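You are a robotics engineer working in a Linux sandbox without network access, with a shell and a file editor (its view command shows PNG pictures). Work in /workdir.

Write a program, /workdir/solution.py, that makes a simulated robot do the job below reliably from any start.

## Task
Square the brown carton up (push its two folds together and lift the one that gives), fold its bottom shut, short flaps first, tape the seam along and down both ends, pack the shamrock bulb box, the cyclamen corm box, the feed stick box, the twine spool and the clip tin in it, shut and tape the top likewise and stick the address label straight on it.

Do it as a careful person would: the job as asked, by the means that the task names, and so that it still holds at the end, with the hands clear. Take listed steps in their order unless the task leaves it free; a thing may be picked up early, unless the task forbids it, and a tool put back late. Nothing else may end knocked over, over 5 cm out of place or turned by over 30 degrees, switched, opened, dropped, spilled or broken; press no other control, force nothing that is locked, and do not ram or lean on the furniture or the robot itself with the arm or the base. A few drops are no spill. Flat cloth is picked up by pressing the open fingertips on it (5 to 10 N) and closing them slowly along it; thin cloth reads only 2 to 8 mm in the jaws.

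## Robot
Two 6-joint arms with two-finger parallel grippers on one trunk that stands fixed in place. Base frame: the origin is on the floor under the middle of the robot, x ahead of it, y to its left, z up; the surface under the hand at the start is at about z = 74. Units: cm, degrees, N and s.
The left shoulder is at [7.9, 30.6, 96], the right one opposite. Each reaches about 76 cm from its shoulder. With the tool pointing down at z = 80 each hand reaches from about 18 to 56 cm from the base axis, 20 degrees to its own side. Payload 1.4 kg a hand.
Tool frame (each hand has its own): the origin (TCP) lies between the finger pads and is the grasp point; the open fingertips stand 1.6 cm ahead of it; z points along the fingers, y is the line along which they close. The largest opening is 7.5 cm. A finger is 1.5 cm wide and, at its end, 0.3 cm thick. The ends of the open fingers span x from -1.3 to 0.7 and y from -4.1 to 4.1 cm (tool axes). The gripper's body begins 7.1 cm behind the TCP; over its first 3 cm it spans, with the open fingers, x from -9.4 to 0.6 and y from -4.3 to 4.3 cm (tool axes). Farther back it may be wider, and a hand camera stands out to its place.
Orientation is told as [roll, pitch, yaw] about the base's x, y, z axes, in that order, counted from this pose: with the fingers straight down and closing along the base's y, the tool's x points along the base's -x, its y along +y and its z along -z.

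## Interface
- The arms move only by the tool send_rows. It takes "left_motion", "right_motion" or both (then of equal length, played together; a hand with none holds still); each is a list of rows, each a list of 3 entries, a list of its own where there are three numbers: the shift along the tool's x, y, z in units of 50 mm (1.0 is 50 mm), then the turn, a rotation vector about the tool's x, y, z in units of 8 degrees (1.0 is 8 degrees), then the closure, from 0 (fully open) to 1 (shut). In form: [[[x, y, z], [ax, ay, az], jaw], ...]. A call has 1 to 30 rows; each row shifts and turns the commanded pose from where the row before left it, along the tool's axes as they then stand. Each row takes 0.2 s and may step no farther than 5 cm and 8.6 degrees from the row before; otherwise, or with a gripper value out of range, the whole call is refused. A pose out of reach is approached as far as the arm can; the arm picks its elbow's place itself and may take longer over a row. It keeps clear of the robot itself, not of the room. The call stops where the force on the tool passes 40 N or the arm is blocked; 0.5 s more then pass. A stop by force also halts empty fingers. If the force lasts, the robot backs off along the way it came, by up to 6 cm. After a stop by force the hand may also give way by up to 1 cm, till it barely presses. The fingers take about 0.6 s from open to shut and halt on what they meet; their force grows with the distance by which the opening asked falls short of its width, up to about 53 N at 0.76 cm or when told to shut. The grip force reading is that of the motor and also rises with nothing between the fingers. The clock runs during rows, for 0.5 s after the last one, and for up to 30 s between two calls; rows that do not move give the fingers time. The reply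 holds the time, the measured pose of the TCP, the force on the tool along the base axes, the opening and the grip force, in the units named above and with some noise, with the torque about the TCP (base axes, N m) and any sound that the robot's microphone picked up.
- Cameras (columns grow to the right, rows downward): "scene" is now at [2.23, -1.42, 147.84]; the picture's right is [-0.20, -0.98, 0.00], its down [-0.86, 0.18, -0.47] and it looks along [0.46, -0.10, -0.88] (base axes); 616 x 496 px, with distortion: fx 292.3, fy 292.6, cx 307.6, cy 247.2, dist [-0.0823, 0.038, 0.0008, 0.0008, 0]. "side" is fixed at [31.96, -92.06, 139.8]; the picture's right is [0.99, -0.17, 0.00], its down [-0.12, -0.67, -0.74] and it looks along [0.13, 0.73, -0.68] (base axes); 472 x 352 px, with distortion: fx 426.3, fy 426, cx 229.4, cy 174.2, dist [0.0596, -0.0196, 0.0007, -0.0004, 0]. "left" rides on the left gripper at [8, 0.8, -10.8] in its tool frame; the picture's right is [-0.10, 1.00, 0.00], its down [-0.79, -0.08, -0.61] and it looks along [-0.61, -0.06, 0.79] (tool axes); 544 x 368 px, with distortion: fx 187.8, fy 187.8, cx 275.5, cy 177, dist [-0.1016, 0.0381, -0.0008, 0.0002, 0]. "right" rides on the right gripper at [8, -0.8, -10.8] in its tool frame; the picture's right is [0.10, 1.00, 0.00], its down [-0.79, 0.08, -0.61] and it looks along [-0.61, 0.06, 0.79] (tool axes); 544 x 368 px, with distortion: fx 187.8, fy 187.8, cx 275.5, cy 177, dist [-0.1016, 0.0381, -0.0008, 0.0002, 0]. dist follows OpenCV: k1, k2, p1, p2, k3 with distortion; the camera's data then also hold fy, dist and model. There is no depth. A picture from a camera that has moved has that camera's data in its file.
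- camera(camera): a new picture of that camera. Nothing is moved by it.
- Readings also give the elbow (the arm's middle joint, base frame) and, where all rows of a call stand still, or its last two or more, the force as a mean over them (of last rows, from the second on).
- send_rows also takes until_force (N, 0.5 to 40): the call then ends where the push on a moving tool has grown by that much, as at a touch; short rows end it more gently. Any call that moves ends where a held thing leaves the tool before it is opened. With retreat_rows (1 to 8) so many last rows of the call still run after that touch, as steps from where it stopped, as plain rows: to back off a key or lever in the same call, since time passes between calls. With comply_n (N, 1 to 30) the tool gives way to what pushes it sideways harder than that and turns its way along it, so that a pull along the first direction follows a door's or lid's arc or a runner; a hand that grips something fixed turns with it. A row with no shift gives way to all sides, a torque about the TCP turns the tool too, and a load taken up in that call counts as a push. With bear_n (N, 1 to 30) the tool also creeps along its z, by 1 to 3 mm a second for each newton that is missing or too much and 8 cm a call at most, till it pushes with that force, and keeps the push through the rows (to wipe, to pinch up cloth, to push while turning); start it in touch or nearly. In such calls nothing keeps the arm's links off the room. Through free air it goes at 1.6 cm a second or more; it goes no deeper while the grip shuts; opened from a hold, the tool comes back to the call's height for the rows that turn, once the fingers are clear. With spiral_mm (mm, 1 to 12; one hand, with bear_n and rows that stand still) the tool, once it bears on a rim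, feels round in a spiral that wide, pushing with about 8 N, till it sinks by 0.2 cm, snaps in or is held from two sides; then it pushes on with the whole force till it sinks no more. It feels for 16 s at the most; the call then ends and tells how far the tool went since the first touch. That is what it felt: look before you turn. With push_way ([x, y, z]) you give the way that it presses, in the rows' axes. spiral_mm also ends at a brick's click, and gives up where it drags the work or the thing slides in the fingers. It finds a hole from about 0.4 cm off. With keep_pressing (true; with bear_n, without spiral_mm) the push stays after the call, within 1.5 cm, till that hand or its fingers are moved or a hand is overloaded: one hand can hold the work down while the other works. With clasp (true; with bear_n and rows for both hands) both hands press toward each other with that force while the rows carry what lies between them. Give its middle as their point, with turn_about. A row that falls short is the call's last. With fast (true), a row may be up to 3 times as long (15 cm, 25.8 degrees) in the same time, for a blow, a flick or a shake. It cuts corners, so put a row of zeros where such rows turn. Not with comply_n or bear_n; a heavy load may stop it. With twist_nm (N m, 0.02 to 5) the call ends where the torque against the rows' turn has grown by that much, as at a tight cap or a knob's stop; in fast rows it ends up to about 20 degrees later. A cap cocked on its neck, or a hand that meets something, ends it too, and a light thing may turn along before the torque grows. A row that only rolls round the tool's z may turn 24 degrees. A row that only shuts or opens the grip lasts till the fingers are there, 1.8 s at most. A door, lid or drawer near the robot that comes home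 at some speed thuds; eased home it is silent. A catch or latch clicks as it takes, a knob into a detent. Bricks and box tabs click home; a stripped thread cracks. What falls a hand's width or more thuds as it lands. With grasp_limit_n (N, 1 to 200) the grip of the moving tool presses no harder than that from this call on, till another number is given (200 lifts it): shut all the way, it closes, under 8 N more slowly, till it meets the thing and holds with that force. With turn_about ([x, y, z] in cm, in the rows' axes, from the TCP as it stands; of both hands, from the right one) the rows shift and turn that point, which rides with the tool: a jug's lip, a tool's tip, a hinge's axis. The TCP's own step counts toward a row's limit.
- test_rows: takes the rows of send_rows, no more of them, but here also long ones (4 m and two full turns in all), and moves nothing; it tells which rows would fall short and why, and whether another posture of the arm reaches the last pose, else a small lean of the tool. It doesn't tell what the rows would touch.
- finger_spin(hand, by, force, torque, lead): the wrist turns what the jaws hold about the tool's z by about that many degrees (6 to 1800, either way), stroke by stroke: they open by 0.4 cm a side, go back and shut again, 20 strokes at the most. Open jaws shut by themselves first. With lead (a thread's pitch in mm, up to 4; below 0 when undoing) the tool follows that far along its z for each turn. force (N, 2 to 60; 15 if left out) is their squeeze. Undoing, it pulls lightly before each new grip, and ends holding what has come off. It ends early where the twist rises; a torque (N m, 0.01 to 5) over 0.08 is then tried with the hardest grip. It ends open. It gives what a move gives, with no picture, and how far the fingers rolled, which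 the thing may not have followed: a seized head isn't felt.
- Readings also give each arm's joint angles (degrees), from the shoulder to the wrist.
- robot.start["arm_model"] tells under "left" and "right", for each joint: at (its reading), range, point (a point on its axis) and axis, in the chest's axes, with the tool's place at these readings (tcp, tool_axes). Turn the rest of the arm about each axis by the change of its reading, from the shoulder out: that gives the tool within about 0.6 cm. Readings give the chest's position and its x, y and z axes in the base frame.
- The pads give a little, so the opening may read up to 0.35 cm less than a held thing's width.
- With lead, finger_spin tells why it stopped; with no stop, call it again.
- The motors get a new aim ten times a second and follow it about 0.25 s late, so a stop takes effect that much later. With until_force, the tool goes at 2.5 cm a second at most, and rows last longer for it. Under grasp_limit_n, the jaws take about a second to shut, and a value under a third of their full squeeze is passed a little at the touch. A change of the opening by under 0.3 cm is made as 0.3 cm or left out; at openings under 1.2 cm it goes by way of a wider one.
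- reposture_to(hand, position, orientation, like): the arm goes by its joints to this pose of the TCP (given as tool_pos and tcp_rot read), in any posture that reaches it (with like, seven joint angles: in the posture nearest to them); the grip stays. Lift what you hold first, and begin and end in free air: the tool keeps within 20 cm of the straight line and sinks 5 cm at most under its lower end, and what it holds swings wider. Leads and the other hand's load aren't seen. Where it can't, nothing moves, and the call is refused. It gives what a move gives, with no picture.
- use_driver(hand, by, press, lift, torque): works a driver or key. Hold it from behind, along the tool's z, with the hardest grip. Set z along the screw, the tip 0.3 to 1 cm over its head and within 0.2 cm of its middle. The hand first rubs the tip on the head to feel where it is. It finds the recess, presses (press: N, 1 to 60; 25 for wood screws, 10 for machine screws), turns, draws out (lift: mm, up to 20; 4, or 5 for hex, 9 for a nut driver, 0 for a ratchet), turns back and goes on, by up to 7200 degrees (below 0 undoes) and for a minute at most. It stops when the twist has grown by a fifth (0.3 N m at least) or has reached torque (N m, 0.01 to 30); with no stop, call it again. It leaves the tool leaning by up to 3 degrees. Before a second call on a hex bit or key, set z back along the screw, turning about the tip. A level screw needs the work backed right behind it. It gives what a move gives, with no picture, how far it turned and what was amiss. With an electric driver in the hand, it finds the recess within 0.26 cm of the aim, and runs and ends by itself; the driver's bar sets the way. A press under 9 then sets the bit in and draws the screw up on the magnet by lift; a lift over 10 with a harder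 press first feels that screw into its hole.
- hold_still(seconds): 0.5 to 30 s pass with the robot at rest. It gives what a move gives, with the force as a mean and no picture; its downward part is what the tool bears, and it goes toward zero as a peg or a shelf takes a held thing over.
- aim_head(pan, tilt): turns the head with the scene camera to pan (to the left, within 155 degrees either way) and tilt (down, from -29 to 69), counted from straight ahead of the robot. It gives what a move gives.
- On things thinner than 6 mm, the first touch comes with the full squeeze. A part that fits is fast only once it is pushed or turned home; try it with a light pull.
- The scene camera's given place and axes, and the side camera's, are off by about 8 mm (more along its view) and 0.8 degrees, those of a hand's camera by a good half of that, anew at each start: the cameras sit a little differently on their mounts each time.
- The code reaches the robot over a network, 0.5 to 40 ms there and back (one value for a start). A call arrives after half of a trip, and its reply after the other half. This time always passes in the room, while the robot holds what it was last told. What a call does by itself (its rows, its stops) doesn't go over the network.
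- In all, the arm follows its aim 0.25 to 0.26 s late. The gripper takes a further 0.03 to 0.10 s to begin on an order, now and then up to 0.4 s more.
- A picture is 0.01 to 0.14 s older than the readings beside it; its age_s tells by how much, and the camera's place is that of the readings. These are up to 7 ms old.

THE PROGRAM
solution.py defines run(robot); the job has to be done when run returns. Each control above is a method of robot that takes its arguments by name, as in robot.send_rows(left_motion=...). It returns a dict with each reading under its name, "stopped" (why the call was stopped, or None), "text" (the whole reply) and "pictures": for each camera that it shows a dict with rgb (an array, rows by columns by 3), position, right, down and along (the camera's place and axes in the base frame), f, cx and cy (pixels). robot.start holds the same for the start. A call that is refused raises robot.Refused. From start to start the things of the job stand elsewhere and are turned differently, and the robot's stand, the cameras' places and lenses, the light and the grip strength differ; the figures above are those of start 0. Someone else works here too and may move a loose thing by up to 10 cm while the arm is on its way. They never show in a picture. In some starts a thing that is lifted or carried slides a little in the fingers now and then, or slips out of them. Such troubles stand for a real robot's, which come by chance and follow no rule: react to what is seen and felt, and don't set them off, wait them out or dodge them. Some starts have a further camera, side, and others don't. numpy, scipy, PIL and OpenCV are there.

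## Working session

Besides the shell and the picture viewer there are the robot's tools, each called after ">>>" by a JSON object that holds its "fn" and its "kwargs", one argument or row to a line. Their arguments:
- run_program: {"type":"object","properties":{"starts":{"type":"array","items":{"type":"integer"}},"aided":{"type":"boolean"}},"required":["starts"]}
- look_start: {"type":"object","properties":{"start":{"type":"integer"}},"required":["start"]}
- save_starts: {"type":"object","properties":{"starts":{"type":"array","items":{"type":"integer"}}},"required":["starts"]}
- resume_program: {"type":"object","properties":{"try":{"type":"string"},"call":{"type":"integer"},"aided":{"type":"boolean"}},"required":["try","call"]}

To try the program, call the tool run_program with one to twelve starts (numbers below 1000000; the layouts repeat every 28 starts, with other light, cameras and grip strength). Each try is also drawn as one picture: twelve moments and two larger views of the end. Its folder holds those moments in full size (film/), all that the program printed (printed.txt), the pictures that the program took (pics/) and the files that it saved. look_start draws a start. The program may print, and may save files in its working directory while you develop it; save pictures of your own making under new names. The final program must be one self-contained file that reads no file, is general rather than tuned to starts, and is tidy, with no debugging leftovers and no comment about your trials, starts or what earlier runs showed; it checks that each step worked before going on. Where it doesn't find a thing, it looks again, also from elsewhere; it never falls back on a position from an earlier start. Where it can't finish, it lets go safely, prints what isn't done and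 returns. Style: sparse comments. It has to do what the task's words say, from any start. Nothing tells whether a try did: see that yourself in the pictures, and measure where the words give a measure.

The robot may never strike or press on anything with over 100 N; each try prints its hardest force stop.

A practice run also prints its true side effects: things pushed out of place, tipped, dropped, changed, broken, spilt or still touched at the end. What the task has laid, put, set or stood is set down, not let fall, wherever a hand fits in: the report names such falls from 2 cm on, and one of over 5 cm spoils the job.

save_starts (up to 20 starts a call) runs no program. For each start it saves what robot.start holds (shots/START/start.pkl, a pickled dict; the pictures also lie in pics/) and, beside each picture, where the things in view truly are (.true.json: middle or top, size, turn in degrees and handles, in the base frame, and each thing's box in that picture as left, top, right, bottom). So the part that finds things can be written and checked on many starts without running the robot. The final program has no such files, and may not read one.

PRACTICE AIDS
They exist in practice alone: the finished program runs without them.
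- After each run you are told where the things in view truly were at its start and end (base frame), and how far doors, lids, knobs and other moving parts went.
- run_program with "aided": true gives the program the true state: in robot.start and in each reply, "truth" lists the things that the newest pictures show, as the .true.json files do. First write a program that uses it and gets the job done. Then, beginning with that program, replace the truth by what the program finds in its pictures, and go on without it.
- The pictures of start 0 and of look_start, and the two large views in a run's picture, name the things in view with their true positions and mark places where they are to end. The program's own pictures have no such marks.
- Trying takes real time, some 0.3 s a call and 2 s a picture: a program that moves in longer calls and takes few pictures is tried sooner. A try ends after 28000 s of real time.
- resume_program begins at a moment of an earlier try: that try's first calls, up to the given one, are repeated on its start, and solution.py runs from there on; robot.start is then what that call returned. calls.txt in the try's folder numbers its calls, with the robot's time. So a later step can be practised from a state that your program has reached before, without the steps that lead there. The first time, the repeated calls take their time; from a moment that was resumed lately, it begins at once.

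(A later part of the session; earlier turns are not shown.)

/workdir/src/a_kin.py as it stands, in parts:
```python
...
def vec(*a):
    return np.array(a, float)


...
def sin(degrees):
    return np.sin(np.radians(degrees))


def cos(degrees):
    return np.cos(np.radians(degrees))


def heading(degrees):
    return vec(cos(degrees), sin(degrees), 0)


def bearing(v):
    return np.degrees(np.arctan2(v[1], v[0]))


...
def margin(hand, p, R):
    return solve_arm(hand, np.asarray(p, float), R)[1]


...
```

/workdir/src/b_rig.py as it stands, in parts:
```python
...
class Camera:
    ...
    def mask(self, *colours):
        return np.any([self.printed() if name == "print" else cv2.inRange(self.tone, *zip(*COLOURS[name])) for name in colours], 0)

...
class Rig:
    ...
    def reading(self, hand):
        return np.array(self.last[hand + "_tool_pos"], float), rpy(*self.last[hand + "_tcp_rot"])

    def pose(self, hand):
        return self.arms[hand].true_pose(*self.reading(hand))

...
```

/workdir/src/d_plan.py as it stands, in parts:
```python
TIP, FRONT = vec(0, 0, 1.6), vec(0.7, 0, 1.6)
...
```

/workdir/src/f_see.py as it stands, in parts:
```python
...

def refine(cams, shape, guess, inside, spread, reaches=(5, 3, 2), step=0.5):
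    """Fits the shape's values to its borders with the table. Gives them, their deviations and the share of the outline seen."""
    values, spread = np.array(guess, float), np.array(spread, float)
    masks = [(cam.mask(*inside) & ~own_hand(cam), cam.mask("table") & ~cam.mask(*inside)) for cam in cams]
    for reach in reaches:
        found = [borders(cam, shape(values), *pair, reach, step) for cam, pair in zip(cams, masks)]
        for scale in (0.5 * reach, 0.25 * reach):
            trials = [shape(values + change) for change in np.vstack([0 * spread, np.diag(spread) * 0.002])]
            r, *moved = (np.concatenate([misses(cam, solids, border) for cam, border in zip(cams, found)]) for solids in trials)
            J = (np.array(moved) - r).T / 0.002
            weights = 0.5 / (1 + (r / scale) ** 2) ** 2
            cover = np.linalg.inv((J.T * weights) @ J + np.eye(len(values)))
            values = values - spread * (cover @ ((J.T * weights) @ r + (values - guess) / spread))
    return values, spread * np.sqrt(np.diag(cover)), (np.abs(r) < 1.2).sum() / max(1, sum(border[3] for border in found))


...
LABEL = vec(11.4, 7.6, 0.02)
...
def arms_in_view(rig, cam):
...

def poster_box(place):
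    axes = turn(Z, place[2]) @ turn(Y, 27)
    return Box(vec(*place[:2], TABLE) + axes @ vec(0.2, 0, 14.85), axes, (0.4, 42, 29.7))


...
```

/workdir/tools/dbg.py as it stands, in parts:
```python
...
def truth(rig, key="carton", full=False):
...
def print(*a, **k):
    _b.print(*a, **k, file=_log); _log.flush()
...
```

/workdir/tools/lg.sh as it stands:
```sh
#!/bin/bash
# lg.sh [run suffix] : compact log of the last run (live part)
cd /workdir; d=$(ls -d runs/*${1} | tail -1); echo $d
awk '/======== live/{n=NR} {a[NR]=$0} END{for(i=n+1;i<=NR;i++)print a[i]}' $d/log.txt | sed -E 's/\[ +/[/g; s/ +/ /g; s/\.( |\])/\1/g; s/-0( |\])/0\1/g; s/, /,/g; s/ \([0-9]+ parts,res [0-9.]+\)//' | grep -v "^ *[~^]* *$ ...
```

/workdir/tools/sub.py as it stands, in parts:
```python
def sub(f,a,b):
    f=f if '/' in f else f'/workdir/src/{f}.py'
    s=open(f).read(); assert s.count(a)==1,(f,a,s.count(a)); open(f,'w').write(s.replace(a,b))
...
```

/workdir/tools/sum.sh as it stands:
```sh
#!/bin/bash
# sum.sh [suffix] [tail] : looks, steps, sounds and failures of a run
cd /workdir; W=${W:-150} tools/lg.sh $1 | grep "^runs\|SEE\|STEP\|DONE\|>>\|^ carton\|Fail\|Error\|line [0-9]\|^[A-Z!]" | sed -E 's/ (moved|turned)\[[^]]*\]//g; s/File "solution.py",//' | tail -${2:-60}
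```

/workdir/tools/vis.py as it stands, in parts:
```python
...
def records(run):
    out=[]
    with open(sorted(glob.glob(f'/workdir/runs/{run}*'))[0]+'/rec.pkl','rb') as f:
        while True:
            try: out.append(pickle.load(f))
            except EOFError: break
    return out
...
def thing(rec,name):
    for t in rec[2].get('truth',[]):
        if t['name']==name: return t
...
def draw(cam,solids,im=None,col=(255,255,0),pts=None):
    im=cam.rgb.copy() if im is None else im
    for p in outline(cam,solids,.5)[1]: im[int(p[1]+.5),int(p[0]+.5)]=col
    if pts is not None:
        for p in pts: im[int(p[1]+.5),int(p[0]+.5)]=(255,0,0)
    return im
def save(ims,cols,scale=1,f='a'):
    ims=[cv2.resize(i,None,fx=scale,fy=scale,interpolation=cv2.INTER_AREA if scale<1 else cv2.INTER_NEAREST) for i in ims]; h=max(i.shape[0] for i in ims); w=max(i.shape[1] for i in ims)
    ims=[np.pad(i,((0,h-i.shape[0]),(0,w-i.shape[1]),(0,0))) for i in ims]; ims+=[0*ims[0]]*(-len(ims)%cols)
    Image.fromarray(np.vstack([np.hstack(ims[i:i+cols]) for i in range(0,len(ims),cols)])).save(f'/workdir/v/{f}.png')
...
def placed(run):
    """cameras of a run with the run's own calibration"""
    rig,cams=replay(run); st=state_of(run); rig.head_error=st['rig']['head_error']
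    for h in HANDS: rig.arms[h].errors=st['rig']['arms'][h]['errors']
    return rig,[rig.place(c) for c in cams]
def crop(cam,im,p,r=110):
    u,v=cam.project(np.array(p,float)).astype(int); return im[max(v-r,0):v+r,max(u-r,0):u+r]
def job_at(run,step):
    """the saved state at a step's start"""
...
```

```bash
cd /workdir && ls runs | tail -20; cat > /tmp/l.py <<'E'
exec(open('/workdir/tools/vis.py').read())
for run in ('099_start0','099_start1'):
    rs=records(run); print(run,len(rs))
    for i in range(len(rs)-22,len(rs)):
        t=thing(rs[i],'address label'); print(i,rs[i][0],t and {k:v for k,v in t.items() if k not in('name','box')})
E
python3 /tmp/l.py; W=200 tools/sum.sh 099_start0 22
```

```text
092_start4
093_start4
094_start4
095_start4
096_start4
097_start4
098_start4
099_start0
099_start1
099_start2
099_start3
099_start6
099_start7
099_start8
099_start9
100_start4
101_start9
102_start0
102_start2
102_start8
099_start0 512
490 send_rows {'centre': [63.3, -5.1, 81.5], 'size': [7.6, 11.4, 0.0], 'yaw': -101.0, 'tilt': 0, 'foot_top_z': [81.4, 81.6]}
491 camera {'centre': [63.3, -5.1, 81.5], 'size': [7.6, 11.4, 0.0], 'yaw': -101.0, 'tilt': 0, 'foot_top_z': [81.4, 81.6]}
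492 send_rows {'centre': [63.3, -5.1, 81.5], 'size': [7.6, 11.4, 0.0], 'yaw': -101.0, 'tilt': 0, 'foot_top_z': [81.4, 81.6]}
493 send_rows {'centre': [63.3, -5.1, 81.5], 'size': [7.6, 11.4, 0.0], 'yaw': -101.0, 'tilt': 0, 'foot_top_z': [81.4, 81.6]}
494 send_rows {'centre': [63.3, -5.1, 81.5], 'size': [7.6, 11.4, 0.0], 'yaw': -101.0, 'tilt': 0, 'foot_top_z': [81.4, 81.6]}
495 send_rows {'centre': [63.3, -5.1, 81.5], 'size': [7.6, 11.4, 0.0], 'yaw': -101.0, 'tilt': 0, 'foot_top_z': [81.4, 81.6]}
496 send_rows {'centre': [63.7, -5.3, 82.3], 'size': [7.6, 11.4, 0.0], 'yaw': -101.0, 'tilt': 2, 'foot_top_z': [81.5, 83.0]}
497 send_rows {'centre': [52.6, -3.5, 79.3], 'size': [7.6, 11.4, 0.0], 'yaw': -114.0, 'tilt': 33, 'foot_top_z': [76.5, 82.2]}
498 send_rows {'centre': [52.9, -4.1, 92.4], 'size': [7.6, 11.4, 0.0], 'yaw': -114.0, 'tilt': 31, 'foot_top_z': [89.6, 95.1]}
499 send_rows {'centre': [40.1, -21.5, 89.2], 'size': [7.6, 11.4, 0.0], 'yaw': -121.0, 'tilt': 41, 'foot_top_z': [85.2, 93.2]}
500 send_rows {'centre': [40.1, -21.5, 85.6], 'size': [7.6, 11.4, 0.0], 'yaw': -120.0, 'tilt': 9, 'foot_top_z': [84.5, 86.7]}
501 send_rows {'centre': [40.2, -21.6, 85.6], 'size': [7.6, 11.4, 0.0], 'yaw': -120.0, 'tilt': 9, 'foot_top_z': [84.5, 86.7]}
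502 send_rows {'centre': [40.2, -21.6, 85.6], 'size': [7.6, 11.4, 0.0], 'yaw': -120.0, 'tilt': 9, 'foot_top_z': [84.5, 86.7]}
503 send_rows {'centre': [40.0, -21.4, 84.9], 'size': [7.6, 11.4, 0.0], 'yaw': -120.0, 'tilt': 5, 'foot_top_z': [84.5, 85.4]}
504 send_rows {'centre': [40.0, -21.4, 84.7], 'size': [7.6, 11.4, 0.0], 'yaw': -120.0, 'tilt': 5, 'foot_top_z': [84.5, 84.9]}
505 send_rows {'centre': [40.0, -21.4, 84.6], 'size': [7.6, 11.4, 0.0], 'yaw': -120.0, 'tilt': 3, 'foot_top_z': [84.5, 84.8]}
506 send_rows {'centre': [40.0, -21.4, 84.6], 'size': [7.6, 11.4, 0.0], 'yaw': -120.0, 'tilt': 2, 'foot_top_z': [84.5, 84.7]}
507 send_rows {'centre': [40.0, -21.3, 84.6], 'size': [7.6, 11.4, 0.0], 'yaw': -120.0, 'tilt': 0, 'foot_top_z': [84.5, 84.7]}
508 send_rows {'centre': [40.0, -21.3, 84.6], 'size': [7.6, 11.4, 0.0], 'yaw': -121.0, 'tilt': 0, 'foot_top_z': [84.5, 84.7]}
509 send_rows {'centre': [40.0, -21.3, 84.6], 'size': [7.6, 11.4, 0.0], 'yaw': -121.0, 'tilt': 0, 'foot_top_z': [84.5, 84.7]}
510 send_rows {'centre': [40.0, -21.3, 84.6], 'size': [7.6, 11.4, 0.0], 'yaw': -121.0, 'tilt': 0, 'foot_top_z': [84.5, 84.7]}
511 send_rows {'centre': [40.0, -21.3, 84.6], 'size': [7.6, 11.4, 0.0], 'yaw': -121.0, 'tilt': 0, 'foot_top_z': [84.5, 84.7]}
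099_start1 564
542 send_rows {'centre': [54.6, 17.4, 81.5], 'size': [7.6, 11.4, 0.0], 'yaw': -67.0, 'tilt': 0, 'foot_top_z': [81.4, 81.6]}
543 camera {'centre': [54.6, 17.4, 81.5], 'size': [7.6, 11.4, 0.0], 'yaw': -67.0, 'tilt': 0, 'foot_top_z': [81.4, 81.6]}
544 send_rows {'centre': [54.6, 17.4, 81.5], 'size': [7.6, 11.4, 0.0], 'yaw': -67.0, 'tilt': 0, 'foot_top_z': [81.4, 81.6]}
545 send_rows {'centre': [54.6, 17.4, 81.5], 'size': [7.6, 11.4, 0.0], 'yaw': -67.0, 'tilt': 0, 'foot_top_z': [81.4, 81.6]}
546 send_rows {'centre': [54.6, 17.4, 81.5], 'size': [7.6, 11.4, 0.0], 'yaw': -67.0, 'tilt': 0, 'foot_top_z': [81.4, 81.6]}
547 send_rows {'centre': [54.6, 17.4, 81.5], 'size': [7.6, 11.4, 0.0], 'yaw': -67.0, 'tilt': 0, 'foot_top_z': [81.4, 81.6]}
548 send_rows {'centre': [54.6, 17.4, 81.9], 'size': [7.6, 11.4, 0.0], 'yaw': -67.0, 'tilt': 0, 'foot_top_z': [81.5, 82.4]}
549 send_rows {'centre': [45.2, 13.4, 80.8], 'size': [7.6, 11.4, 0.0], 'yaw': -67.0, 'tilt': 31, 'foot_top_z': [78.2, 83.3]}
550 send_rows {'centre': [45.3, 13.3, 93.8], 'size': [7.6, 11.4, 0.0], 'yaw': -67.0, 'tilt': 27, 'foot_top_z': [91.4, 96.1]}
551 send_rows {'centre': [38.7, -23.0, 90.2], 'size': [7.6, 11.4, 0.0], 'yaw': -139.0, 'tilt': 40, 'foot_top_z': [86.7, 93.6]}
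552 send_rows {'centre': [38.4, -22.6, 85.3], 'size': [7.6, 11.4, 0.0], 'yaw': -139.0, 'tilt': 1, 'foot_top_z': [84.5, 86.1]}
553 send_rows {'centre': [38.4, -22.6, 85.3], 'size': [7.6, 11.4, 0.0], 'yaw': -139.0, 'tilt': 0, 'foot_top_z': [84.5, 86.1]}
554 send_rows {'centre': [38.4, -22.6, 85.3], 'size': [7.6, 11.4, 0.0], 'yaw': -139.0, 'tilt': 0, 'foot_top_z': [84.5, 86.1]}
555 send_rows {'centre': [38.3, -22.6, 85.0], 'size': [7.6, 11.4, 0.0], 'yaw': -139.0, 'tilt': 0, 'foot_top_z': [84.5, 85.6]}
556 send_rows {'centre': [38.3, -22.5, 84.5], 'size': [7.6, 11.4, 0.0], 'yaw': -139.0, 'tilt': 0, 'foot_top_z': [84.5, 84.5]}
557 send_rows {'centre': [38.3, -22.5, 84.5], 'size': [7.6, 11.4, 0.0], 'yaw': -139.0, 'tilt': 0, 'foot_top_z': [84.5, 84.5]}
558 send_rows {'centre': [38.3, -22.5, 84.5], 'size': [7.6, 11.4, 0.0], 'yaw': -139.0, 'tilt': 0, 'foot_top_z': [84.4, 84.5]}
559 send_rows {'centre': [38.3, -22.5, 84.5], 'size': [7.6, 11.4, 0.0], 'yaw': -139.0, 'tilt': 0, 'foot_top_z': [84.4, 84.5]}
560 send_rows {'centre': [38.1, -22.5, 84.5], 'size': [7.6, 11.4, 0.0], 'yaw': -140.0, 'tilt': 0, 'foot_top_z': [84.5, 84.5]}
561 send_rows {'centre': [38.1, -22.5, 84.5], 'size': [7.6, 11.4, 0.0], 'yaw': -140.0, 'tilt': 0, 'foot_top_z': [84.5, 84.5]}
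562 send_rows {'centre': [38.1, -22.5, 84.5], 'size': [7.6, 11.4, 0.0], 'yaw': -140.0, 'tilt': 0, 'foot_top_z': [84.5, 84.5]}
563 send_rows {'centre': [38.1, -22.5, 84.5], 'size': [7.6, 11.4, 0.0], 'yaw': -140.0, 'tilt': 0, 'foot_top_z': [84.5, 84.5]}
 carton [43.1 -17.8 79.2] shear 89 flaps [[90,90,90,90],[-1,87,33,84]]
 >> #436 left hand out of reach,approached as far as the arm can: row 24 (row 24: the arm would meet the robot's body; short by 0.3 cm and 3.0 degrees)
 >> #439 left hand out of reach,approached as far as the arm can: row 1 (row 1: the arm would meet the robot's body; short by 0.5 cm and 5.0 degrees)
#442 SEE hold_shut<tape_seam carton [41.8 -18.5 79.3] way -54.0 shear 90 fits 0.68/0.00
 carton [42 -18.9 79.2] shear 90 flaps [[90,90,90,90],[90,90,31,90]]
#449 SEE hold_shut<tape_seam carton [41.6 -18.5 79.3] way -53.3 shear 90 fits 0.61/0.00
 carton [41.9 -18.9 79.2] shear 90 flaps [[90,90,90,90],[86,90,90,90]]
#451 SEE gun by right: [48.4 -69.6 -111.9]
 >> #457 heard: rip,snap,rip,rip
 >> #459 heard: rip,rip,rip
 >> #463 heard: rip,rip,rip
 >> #464 heard: rip,rip,rip
 >> #467 heard: rip,rip,snap,rip
 >> #468 heard: snap
#477 SEE gun by right: [48.2 -68.6 -111.8]
#478 SEE tape_seam<<module> carton [41.8 -18.5 79.3] way -53.5 shear 90 fits 0.80/0.00
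 carton [42 -18.9 79.2] shear 90 flaps [[90,90,90,90],[90,90,90,90]]
=== STEP 9 putting the tape gun back at call 478 clock 1199 cpu 51
#482 SEE gun by right: [48.1 -69.5 -111 ]
#491 SEE gun by right: [56.6 -72.9 -8.8]
=== STEP 10 sticking the label on at call 492 clock 1234 cpu 52
=== DONE at call 511 clock 1302
```

```bash
cd /workdir && cat tools/sum.sh tools/lg.sh tools/dryall.sh; cat exp/peek.py; tail -30 exp/x2.py; ls runs/099_start0 runs/099_start0/film; nproc
```

```text
#!/bin/bash
# sum.sh [suffix] [tail] : looks, steps, sounds and failures of a run
cd /workdir; W=${W:-150} tools/lg.sh $1 | grep "^runs\|SEE\|STEP\|DONE\|>>\|^ carton\|Fail\|Error\|line [0-9]\|^[A-Z!]" | sed -E 's/ (moved|turned)\[[^]]*\]//g; s/File "solution.py",//' | tail -${2:-60}
#!/bin/bash
# lg.sh [run suffix] : compact log of the last run (live part)
cd /workdir; d=$(ls -d runs/*${1} | tail -1); echo $d
awk '/======== live/{n=NR} {a[NR]=$0} END{for(i=n+1;i<=NR;i++)print a[i]}' $d/log.txt | sed -E 's/\[ +/[/g; s/ +/ /g; s/\.( |\])/\1/g; s/-0( |\])/0\1/g; s/, /,/g; s/ \([0-9]+ parts,res [0-9.]+\)//' | grep -v "^ *[~^]* *$" | cut -c1-${W:-200}
#!/bin/bash
cd /workdir; export OMP_NUM_THREADS=1 OPENBLAS_NUM_THREADS=1
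L=${2:-"[n for n in range(28) if n not in (5,14)]"}
python3 tools/dry2.py "$L[::2]" $1 > /tmp/d0.txt 2>&1 & python3 tools/dry2.py "$L[1::2]" $1 > /tmp/d1.txt 2>&1; wait; cat /tmp/d0.txt /tmp/d1.txt
def run(robot):
    px=Proxy.me
    for rec in px.old[1:]: _pk.dump(rec,px.out)
    px.n=px.upto
    for name in ('right','left','scene','side'):
        try: robot.camera(camera=name)
        except Exception as e: print(name,e)
        return r
    return _c
Proxy.__getattr__=_loud
UPTO=99
def run(robot):
    job=Job(robot); first=load_job(job) if robot.source else 0
    for i,(name,step) in enumerate(job.steps()):
        if i<first: continue
        save_job(job,i)
        if i>=UPTO: break
        print(f"=== STEP {i} {name} at call {Proxy.me.n} clock {job.rig.last['clock']:.0f} cpu {_time.process_time():.0f}")
        step()
    print(f"=== DONE at call {Proxy.me.n} clock {job.rig.last['clock']:.0f}")

def peek(job,*names):
    for n in names:
        job.rig.look(n); t=T('address label')
        print(f"#{Proxy.me.n} PEEK {n}", t and (t['centre'],t['yaw'],t.get('tilt')))
def run(robot):
    job=Job(robot); job.prepare(); save_job(job,1)
    rig=job.rig
    real=job.carton
    job.room.forget('item')
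    job.take_label(); peek(job,'scene','left')
    job.carton=Carton(vec(*job.spot,79.3),np.column_stack([heading(tape_way(job.spot)),heading(tape_way(job.spot)+90),Z]),90,np.full((2,4),90))
    ex, ey, top = job.carton.frame(); line = top - ey * 4.2
    R = aim(ex * cos(25) - Z * sin(25), ey)
    job.go('left',line-ex*2+Z*9-R@TIP,R); peek(job,'scene','left')
    job.must({'left':[(line-ex*2+Z*5.6-R@TIP,)]}); peek(job,'scene')
    print('way',bearing(ex)-90)
runs/099_start0:
calls.txt
film
film.png
log.txt
pics
printed.txt
rec.pkl
solution.py
state0.pkl
state108.pkl
state164.pkl
state177.pkl
state239.pkl
state289.pkl
state401.pkl
state419.pkl
state46.pkl
state478.pkl
state492.pkl

runs/099_start0/film:
00_0s.png
01_93s.png
02_183s.png
03_357s.png
04_476s.png
05_620s.png
06_711s.png
07_912s.png
08_1007s.png
09_1060s.png
10_1109s.png
11_1303s.png
2
```

```bash
cd /workdir && cat > /tmp/l.py <<'E'
exec(open('/workdir/tools/vis.py').read())
for run,rg in (('099_start0',range(493,501)),('099_start1',range(545,553))):
    J,rs=job_at(run,10); print(run,J.feeder)
    for i in rg:
        J.rig.last=rs[i][2]; p,R=J.rig.pose('left'); t=thing(rs[i],'address label')
        print(i,p.round(1),'z bearing',bearing(R[:,2]).round(1),'dip',np.degrees(np.arcsin(-R[2,2])).round(1),'bank',np.degrees(np.arcsin(R[2,0])).round(1),'label',t['yaw']+90,margin('left',*J.rig.reading('left')).round(1))
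E
python3 /tmp/l.py
```

```text
099_start0 [ 63.49  -4.6  -12.02]
493 [52.4 32.6 92.1] z bearing -1.7 dip 50.1 bank -25.9 label -11.0 67.1
494 [53.4 -0.8 81.6] z bearing -37.3 dip 31.0 bank -8.0 label -11.0 41.6
495 [57.9 -2.1 81. ] z bearing -35.8 dip 22.4 bank -5.4 label -11.0 38.1
496 [58.5 -2.5 82.7] z bearing -35.4 dip 18.5 bank -5.0 label -11.0 37.5
497 [48.6  0.1 82.2] z bearing -48.4 dip 15.9 bank -7.7 label -24.0 16.3
498 [48.8 -0.3 95.1] z bearing -48.7 dip 15.9 bank -7.7 label -24.0 36.7
499 [ 36.5 -18.   93.1] z bearing -52.4 dip 27.2 bank 0.2 label -31.0 37.8
500 [ 35.7 -17.2  86.6] z bearing -52.1 dip 23.9 bank -0.1 label -30.0 38.0
099_start1 [55.31 18.17 23.05]
545 [49.3 37.5 92.2] z bearing 37.2 dip 39.5 bank -18.2 label 23.0 56.6
546 [45.7 14.  81.9] z bearing 23.1 dip 13.2 bank -0.1 label 23.0 23.8
547 [50.  16.2 82. ] z bearing 23.5 dip 12.5 bank 0.4 label 23.0 28.7
548 [50.1 16.1 82.1] z bearing 23.7 dip 12.4 bank 0.1 label 23.0 28.5
549 [41.1 12.2 83.2] z bearing 23.3 dip 12.9 bank 0.4 label 23.0 17.7
550 [41.2 12.2 95.9] z bearing 23.4 dip 13.0 bank 0.4 label 23.0 17.8
551 [ 36.5 -19.   93.8] z bearing -48.5 dip 25.2 bank 0.3 label -49.0 34.8
552 [ 35.5 -17.8  86.3] z bearing -49.0 dip 24.4 bank -0.1 label -49.0 35.0
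```

```bash
cd /workdir && cat tools/sub.py && cat > /tmp/l.py <<'E'
exec(open('/workdir/tools/vis.py').read())
def label_strip(pinch, way, dip, droop):
    """The label hanging from the fingertips, as four flat pieces."""
    ahead, across = heading(way), heading(way + 90) * LABEL[1] / 2
    dips = dip + droop * vec(0, 0.55, 0.9, 1)
    steps = vec(1.8, 3.2, 3.2, 3.2)[:, None] * (np.outer(cos(dips), ahead) - np.outer(sin(dips), Z))
    joints = pinch - steps[0] + np.cumsum(np.vstack([0 * Z, steps]), 0)
    return [np.array([a + across, a - across, b + across, b - across]) for a, b in zip(joints, joints[1:])]
ims=[]
for run in ('102_start0','102_start2','102_start8'):
    rig,cams=placed(run); rs=records(run)
    for c in cams[-5:]:
        if c.name!='scene': continue
        rig.last=[r for r in rs[:c.n] if 'left_tool_pos' in r[2]][-1][2]
        p,R=rig.pose('left'); t=c.truth.get('address label')
        s=label_strip(p+R@TIP,bearing(R[:,2]),np.degrees(np.arcsin(-R[2,2])),22)
        print(run,c.n,bearing(R[:,2]).round(1),t and (t['yaw']+90,t['foot_top_z'],t['centre']),np.vstack(s)[:,2].min().round(1),np.vstack(s).mean(0))
        im=draw(c,s); m=c.rgb.copy(); m[c.mask('white')]=(0,0,255); m[arms_in_view(rig,c)]//=2
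        ims+= [crop(c,im,np.vstack(s).mean(0),50),crop(c,m,np.vstack(s).mean(0),50)]
save(ims,6,2)
E
python3 /tmp/l.py
```

```text
def sub(f,a,b):
    f=f if '/' in f else f'/workdir/src/{f}.py'
    s=open(f).read(); assert s.count(a)==1,(f,a,s.count(a)); open(f,'w').write(s.replace(a,b))
def cut(f,a,b,new):
    f=f if '/' in f else f'/workdir/src/{f}.py'
    s=open(f).read(); i=s.index(a); j=s.index(b,i) if b else len(s); open(f,'w').write(s[:i]+new+s[j:])
102_start0 53 -12.0 (-11.0, [91.3, 96.1], [53.3, -2.8, 93.7]) 90.7 [52.84 -2.12 94.03]
102_start0 56 -47.0 (-46.0, [87.6, 94.4], [41.0, -20.9, 91.0]) 87.5 [ 40.86 -19.9   91.78]
102_start0 59 -47.1 (-46.0, [84.2, 91.0], [41.0, -21.0, 87.6]) 84.1 [ 40.71 -20.08  88.31]
102_start2 54 -23.0 (-23.0, [91.2, 95.9], [58.2, 1.7, 93.6]) 90.7 [58.06  1.55 94.02]
102_start2 57 -46.4 (-46.0, [87.3, 93.9], [42.0, -20.3, 90.6]) 87.4 [ 41.96 -20.17  91.62]
102_start2 60 -46.3 (-46.0, [84.0, 90.8], [42.0, -20.5, 87.4]) 84.2 [ 42.18 -20.28  88.42]
102_start8 54 -5.0 (-5.0, [91.0, 96.3], [49.8, 9.9, 93.7]) 90.3 [48.74 10.21 93.86]
102_start8 57 -47.1 (-46.0, [87.3, 94.0], [41.6, -20.9, 90.6]) 87.3 [ 40.79 -20.07  91.55]
102_start8 60 -47.1 (-47.0, [83.8, 90.7], [41.5, -21.0, 87.3]) 84.1 [ 40.82 -20.22  88.32]
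```

View /workdir/v/a.png

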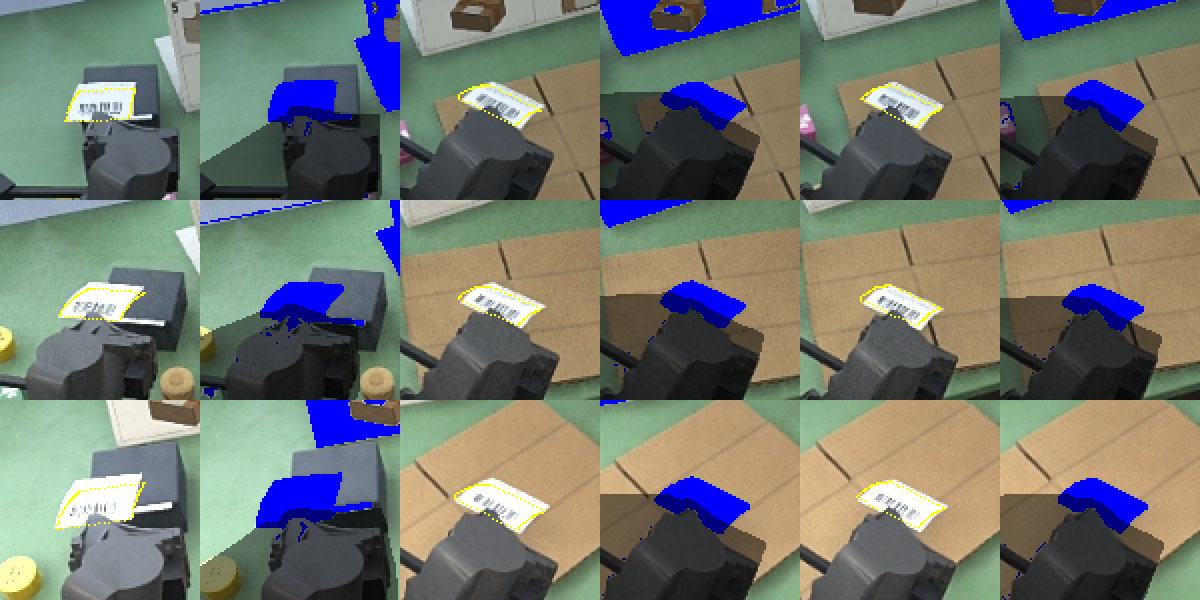

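```bash
cd /workdir && cp -r src old/src13 && cat > /tmp/e.py <<'E'
exec(open('/workdir/tools/sub.py').read())
sub('f_see','''def refine(cams, shape, guess, inside, spread, reaches=(5, 3, 2), step=0.5):
    """Fits the shape's values to its borders with the table. Gives them, their deviations and the share of the outline seen."""''',
'''def refine(cams, shape, guess, inside, spread, reaches=(5, 3, 2), step=0.5, outside=("table",)):
    """Fits the shape's values to its borders with the ground. Gives them, their deviations and the share of the outline seen."""''')
sub('f_see','cam.mask("table") & ~cam.mask(*inside)) for cam in cams]','cam.mask(*outside) & ~cam.mask(*inside)) for cam in cams]')
sub('f_see','''def poster_box(place):''','''def label_strip(pinch, way, dip, droop):
    """The label as it hangs from the fingertips, in four flat pieces."""
    ahead, across = heading(way), heading(way + 90) * LABEL[1] / 2
    dips = dip + droop * vec(0, 0.55, 0.9, 1)
    steps = vec(1.8, 3.2, 3.2, 3.2)[:, None] * (np.outer(cos(dips), ahead) - np.outer(sin(dips), Z))
    joints = pinch - steps[0] + np.cumsum(np.vstack([0 * Z, steps]), 0)
    return [np.array([a + across, a - across, b + across, b - across]) for a, b in zip(joints, joints[1:])]


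def find_label(cam, pinch, way, dip=0.0, droop=0.0):
    """The point 1.8 cm from the label's near end, and its direction; None where it is not seen."""
    def shape(v):
        return label_strip(vec(*v[:2], pinch[2]), v[2], dip, v[3])

    ground = ("table", "card", "tape")
    score = np.float32(cam.mask("white")) - 0.5 * cam.mask(*ground)
    place, fit = search(cam, lambda p: shape(np.r_[p, droop]), vec(*pinch[:2], way), score, 2.5, np.arange(-24, 25, 4), 0.25, 1.0)
    values, _, seen = refine([cam], shape, np.r_[place, droop], ("white",), (1, 1, 8, droop / 4 + 1e-3), (4, 3, 2), 0.3, ground)
    return (vec(*values[:2], pinch[2]), values[2]) if fit > 0.5 and seen > 0.3 else None


def poster_box(place):''')
E
python3 /tmp/e.py; cat > /tmp/l.py <<'E'
exec(open('/workdir/tools/vis.py').read())
_r=refine
def refine(*a,**k):
    r=_r(*a,**k); print('   ',r); return r
_s=search
def search(*a,**k):
    r=_s(*a,**k); print('   s',r); return r
ims=[]
for run in ('102_start0','102_start2','102_start8'):
    rig,cams=placed(run); rs=records(run)
    for c in cams[-5:]:
        if c.name!='scene': continue
        rig.last=[r for r in rs[:c.n] if 'left_tool_pos' in r[2]][-1][2]
        p,R=rig.pose('left'); t=c.truth.get('address label'); dip=np.degrees(np.arcsin(-R[2,2]))
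        for off in (0,12):
            f=find_label(c,p+R@TIP,bearing(R[:,2])+off,dip,22)
            print(run,c.n,bearing(R[:,2]).round(1),t and (t['yaw']+90),f and ((f[0]-p-R@TIP).round(1),f[1].round(1)))
E
python3 /tmp/l.py
```

```text
   s (array([ 51.49,  -2.02, -11.97]), np.float32(0.77162683))
    (array([ 51.64,  -2.15, -10.61,  21.54]), array([0.73, 0.28, 4.09, 4.1 ]), np.float64(0.2846153846153846))
102_start0 53 -12.0 -11.0 None
   s (array([ 51.49,  -2.02, -11.97]), np.float32(0.77162683))
    (array([ 51.64,  -2.15, -10.61,  21.54]), array([0.73, 0.28, 4.09, 4.1 ]), np.float64(0.2846153846153846))
102_start0 53 -12.0 -11.0 None
   s (array([ 39.38, -19.3 , -51.04]), np.float32(0.9758849))
    (array([ 39.41, -19.56, -47.39,  23.84]), array([0.13, 0.27, 1.33, 1.85]), np.float64(0.6791044776119403))
102_start0 56 -47.0 -46.0 (array([ 0.3, -1.5, -0. ]), np.float64(-47.4))
   s (array([ 39.38, -19.3 , -51.04]), np.float32(0.9758849))
    (array([ 39.41, -19.56, -47.39,  23.84]), array([0.13, 0.27, 1.33, 1.85]), np.float64(0.6791044776119403))
102_start0 56 -47.0 -46.0 (array([ 0.3, -1.5, -0. ]), np.float64(-47.4))
   s (array([ 39.24, -19.23, -47.1 ]), np.float32(0.982295))
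    (array([ 39.35, -19.47, -46.93,  23.66]), array([0.17, 0.32, 1.21, 2.14]), np.float64(0.706766917293233))
102_start0 59 -47.1 -46.0 (array([ 0.4, -1.2,  0. ]), np.float64(-46.9))
   s (array([ 39.24, -19.23, -47.1 ]), np.float32(0.982295))
    (array([ 39.35, -19.47, -46.93,  23.66]), array([0.17, 0.32, 1.21, 2.14]), np.float64(0.706766917293233))
102_start0 59 -47.1 -46.0 (array([ 0.4, -1.2,  0. ]), np.float64(-46.9))
   s (array([ 56.63,   1.94, -22.96]), np.float32(0.76358837))
    (array([ 56.53,   2.04, -21.56,  21.84]), array([0.36, 0.28, 2.62, 2.3 ]), np.float64(0.36363636363636365))
102_start2 54 -23.0 -23.0 (array([ 1.2, -0.7,  0. ]), np.float64(-21.6))
   s (array([ 56.63,   1.94, -22.96]), np.float32(0.76358837))
    (array([ 56.53,   2.04, -21.56,  21.84]), array([0.36, 0.28, 2.62, 2.3 ]), np.float64(0.36363636363636365))
102_start2 54 -23.0 -23.0 (array([ 1.2, -0.7,  0. ]), np.float64(-21.6))
   s (array([ 40.47, -19.09, -50.43]), np.float32(1.013271))
    (array([ 40.33, -19.36, -46.86,  22.16]), array([0.16, 0.31, 1.12, 2.06]), np.float64(0.7142857142857143))
102_start2 57 -46.4 -46.0 (array([ 0.1, -1. ,  0. ]), np.float64(-46.9))
   s (array([ 40.47, -19.09, -50.43]), np.float32(1.013271))
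    (array([ 40.33, -19.36, -46.86,  22.16]), array([0.16, 0.31, 1.12, 2.06]), np.float64(0.7142857142857143))
102_start2 57 -46.4 -46.0 (array([ 0.1, -1. ,  0. ]), np.float64(-46.9))
   s (array([ 40.18, -18.96, -46.3 ]), np.float32(1.0652995))
    (array([ 40.22, -19.21, -47.05,  23.12]), array([0.16, 0.32, 1.24, 2.1 ]), np.float64(0.7443609022556391))
102_start2 60 -46.3 -46.0 (array([-0.2, -0.8, -0. ]), np.float64(-47.1))
   s (array([ 40.18, -18.96, -46.3 ]), np.float32(1.0652995))
    (array([ 40.22, -19.21, -47.05,  23.12]), array([0.16, 0.32, 1.24, 2.1 ]), np.float64(0.7443609022556391))
102_start2 60 -46.3 -46.0 (array([-0.2, -0.8, -0. ]), np.float64(-47.1))
   s (array([47.68, 10.45, -5.04]), np.float32(0.73362535))
    (array([47.58, 10.39, -2.63, 20.29]), array([0.47, 0.16, 1.89, 2.55]), np.float64(0.3435114503816794))
102_start8 54 -5.0 -5.0 (array([ 1.6, -0.1,  0. ]), np.float64(-2.6))
   s (array([47.68, 10.45, -5.04]), np.float32(0.73362535))
    (array([47.58, 10.39, -2.63, 20.29]), array([0.47, 0.16, 1.89, 2.55]), np.float64(0.3435114503816794))
102_start8 54 -5.0 -5.0 (array([ 1.6, -0.1,  0. ]), np.float64(-2.6))
   s (array([ 39.56, -19.21, -51.09]), np.float32(0.9701272))
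    (array([ 39.5 , -19.6 , -47.46,  23.2 ]), array([0.16, 0.31, 1.08, 2.03]), np.float64(0.6992481203007519))
102_start8 57 -47.1 -46.0 (array([ 0.4, -1.4,  0. ]), np.float64(-47.5))
   s (array([ 39.56, -19.21, -51.09]), np.float32(0.9701272))
    (array([ 39.5 , -19.6 , -47.46,  23.2 ]), array([0.16, 0.31, 1.08, 2.03]), np.float64(0.6992481203007519))
102_start8 57 -47.1 -46.0 (array([ 0.4, -1.4,  0. ]), np.float64(-47.5))
   s (array([ 39.1 , -19.12, -47.14]), np.float32(1.0287908))
    (array([ 39.37, -19.58, -47.92,  25.17]), array([0.13, 0.28, 1.06, 1.87]), np.float64(0.6992481203007519))
102_start8 60 -47.1 -47.0 (array([ 0.3, -1.2,  0. ]), np.float64(-47.9))
   s (array([ 39.1 , -19.12, -47.14]), np.float32(1.0287908))
    (array([ 39.37, -19.58, -47.92,  25.17]), array([0.13, 0.28, 1.06, 1.87]), np.float64(0.6992481203007519))
102_start8 60 -47.1 -47.0 (array([ 0.3, -1.2,  0. ]), np.float64(-47.9))
```

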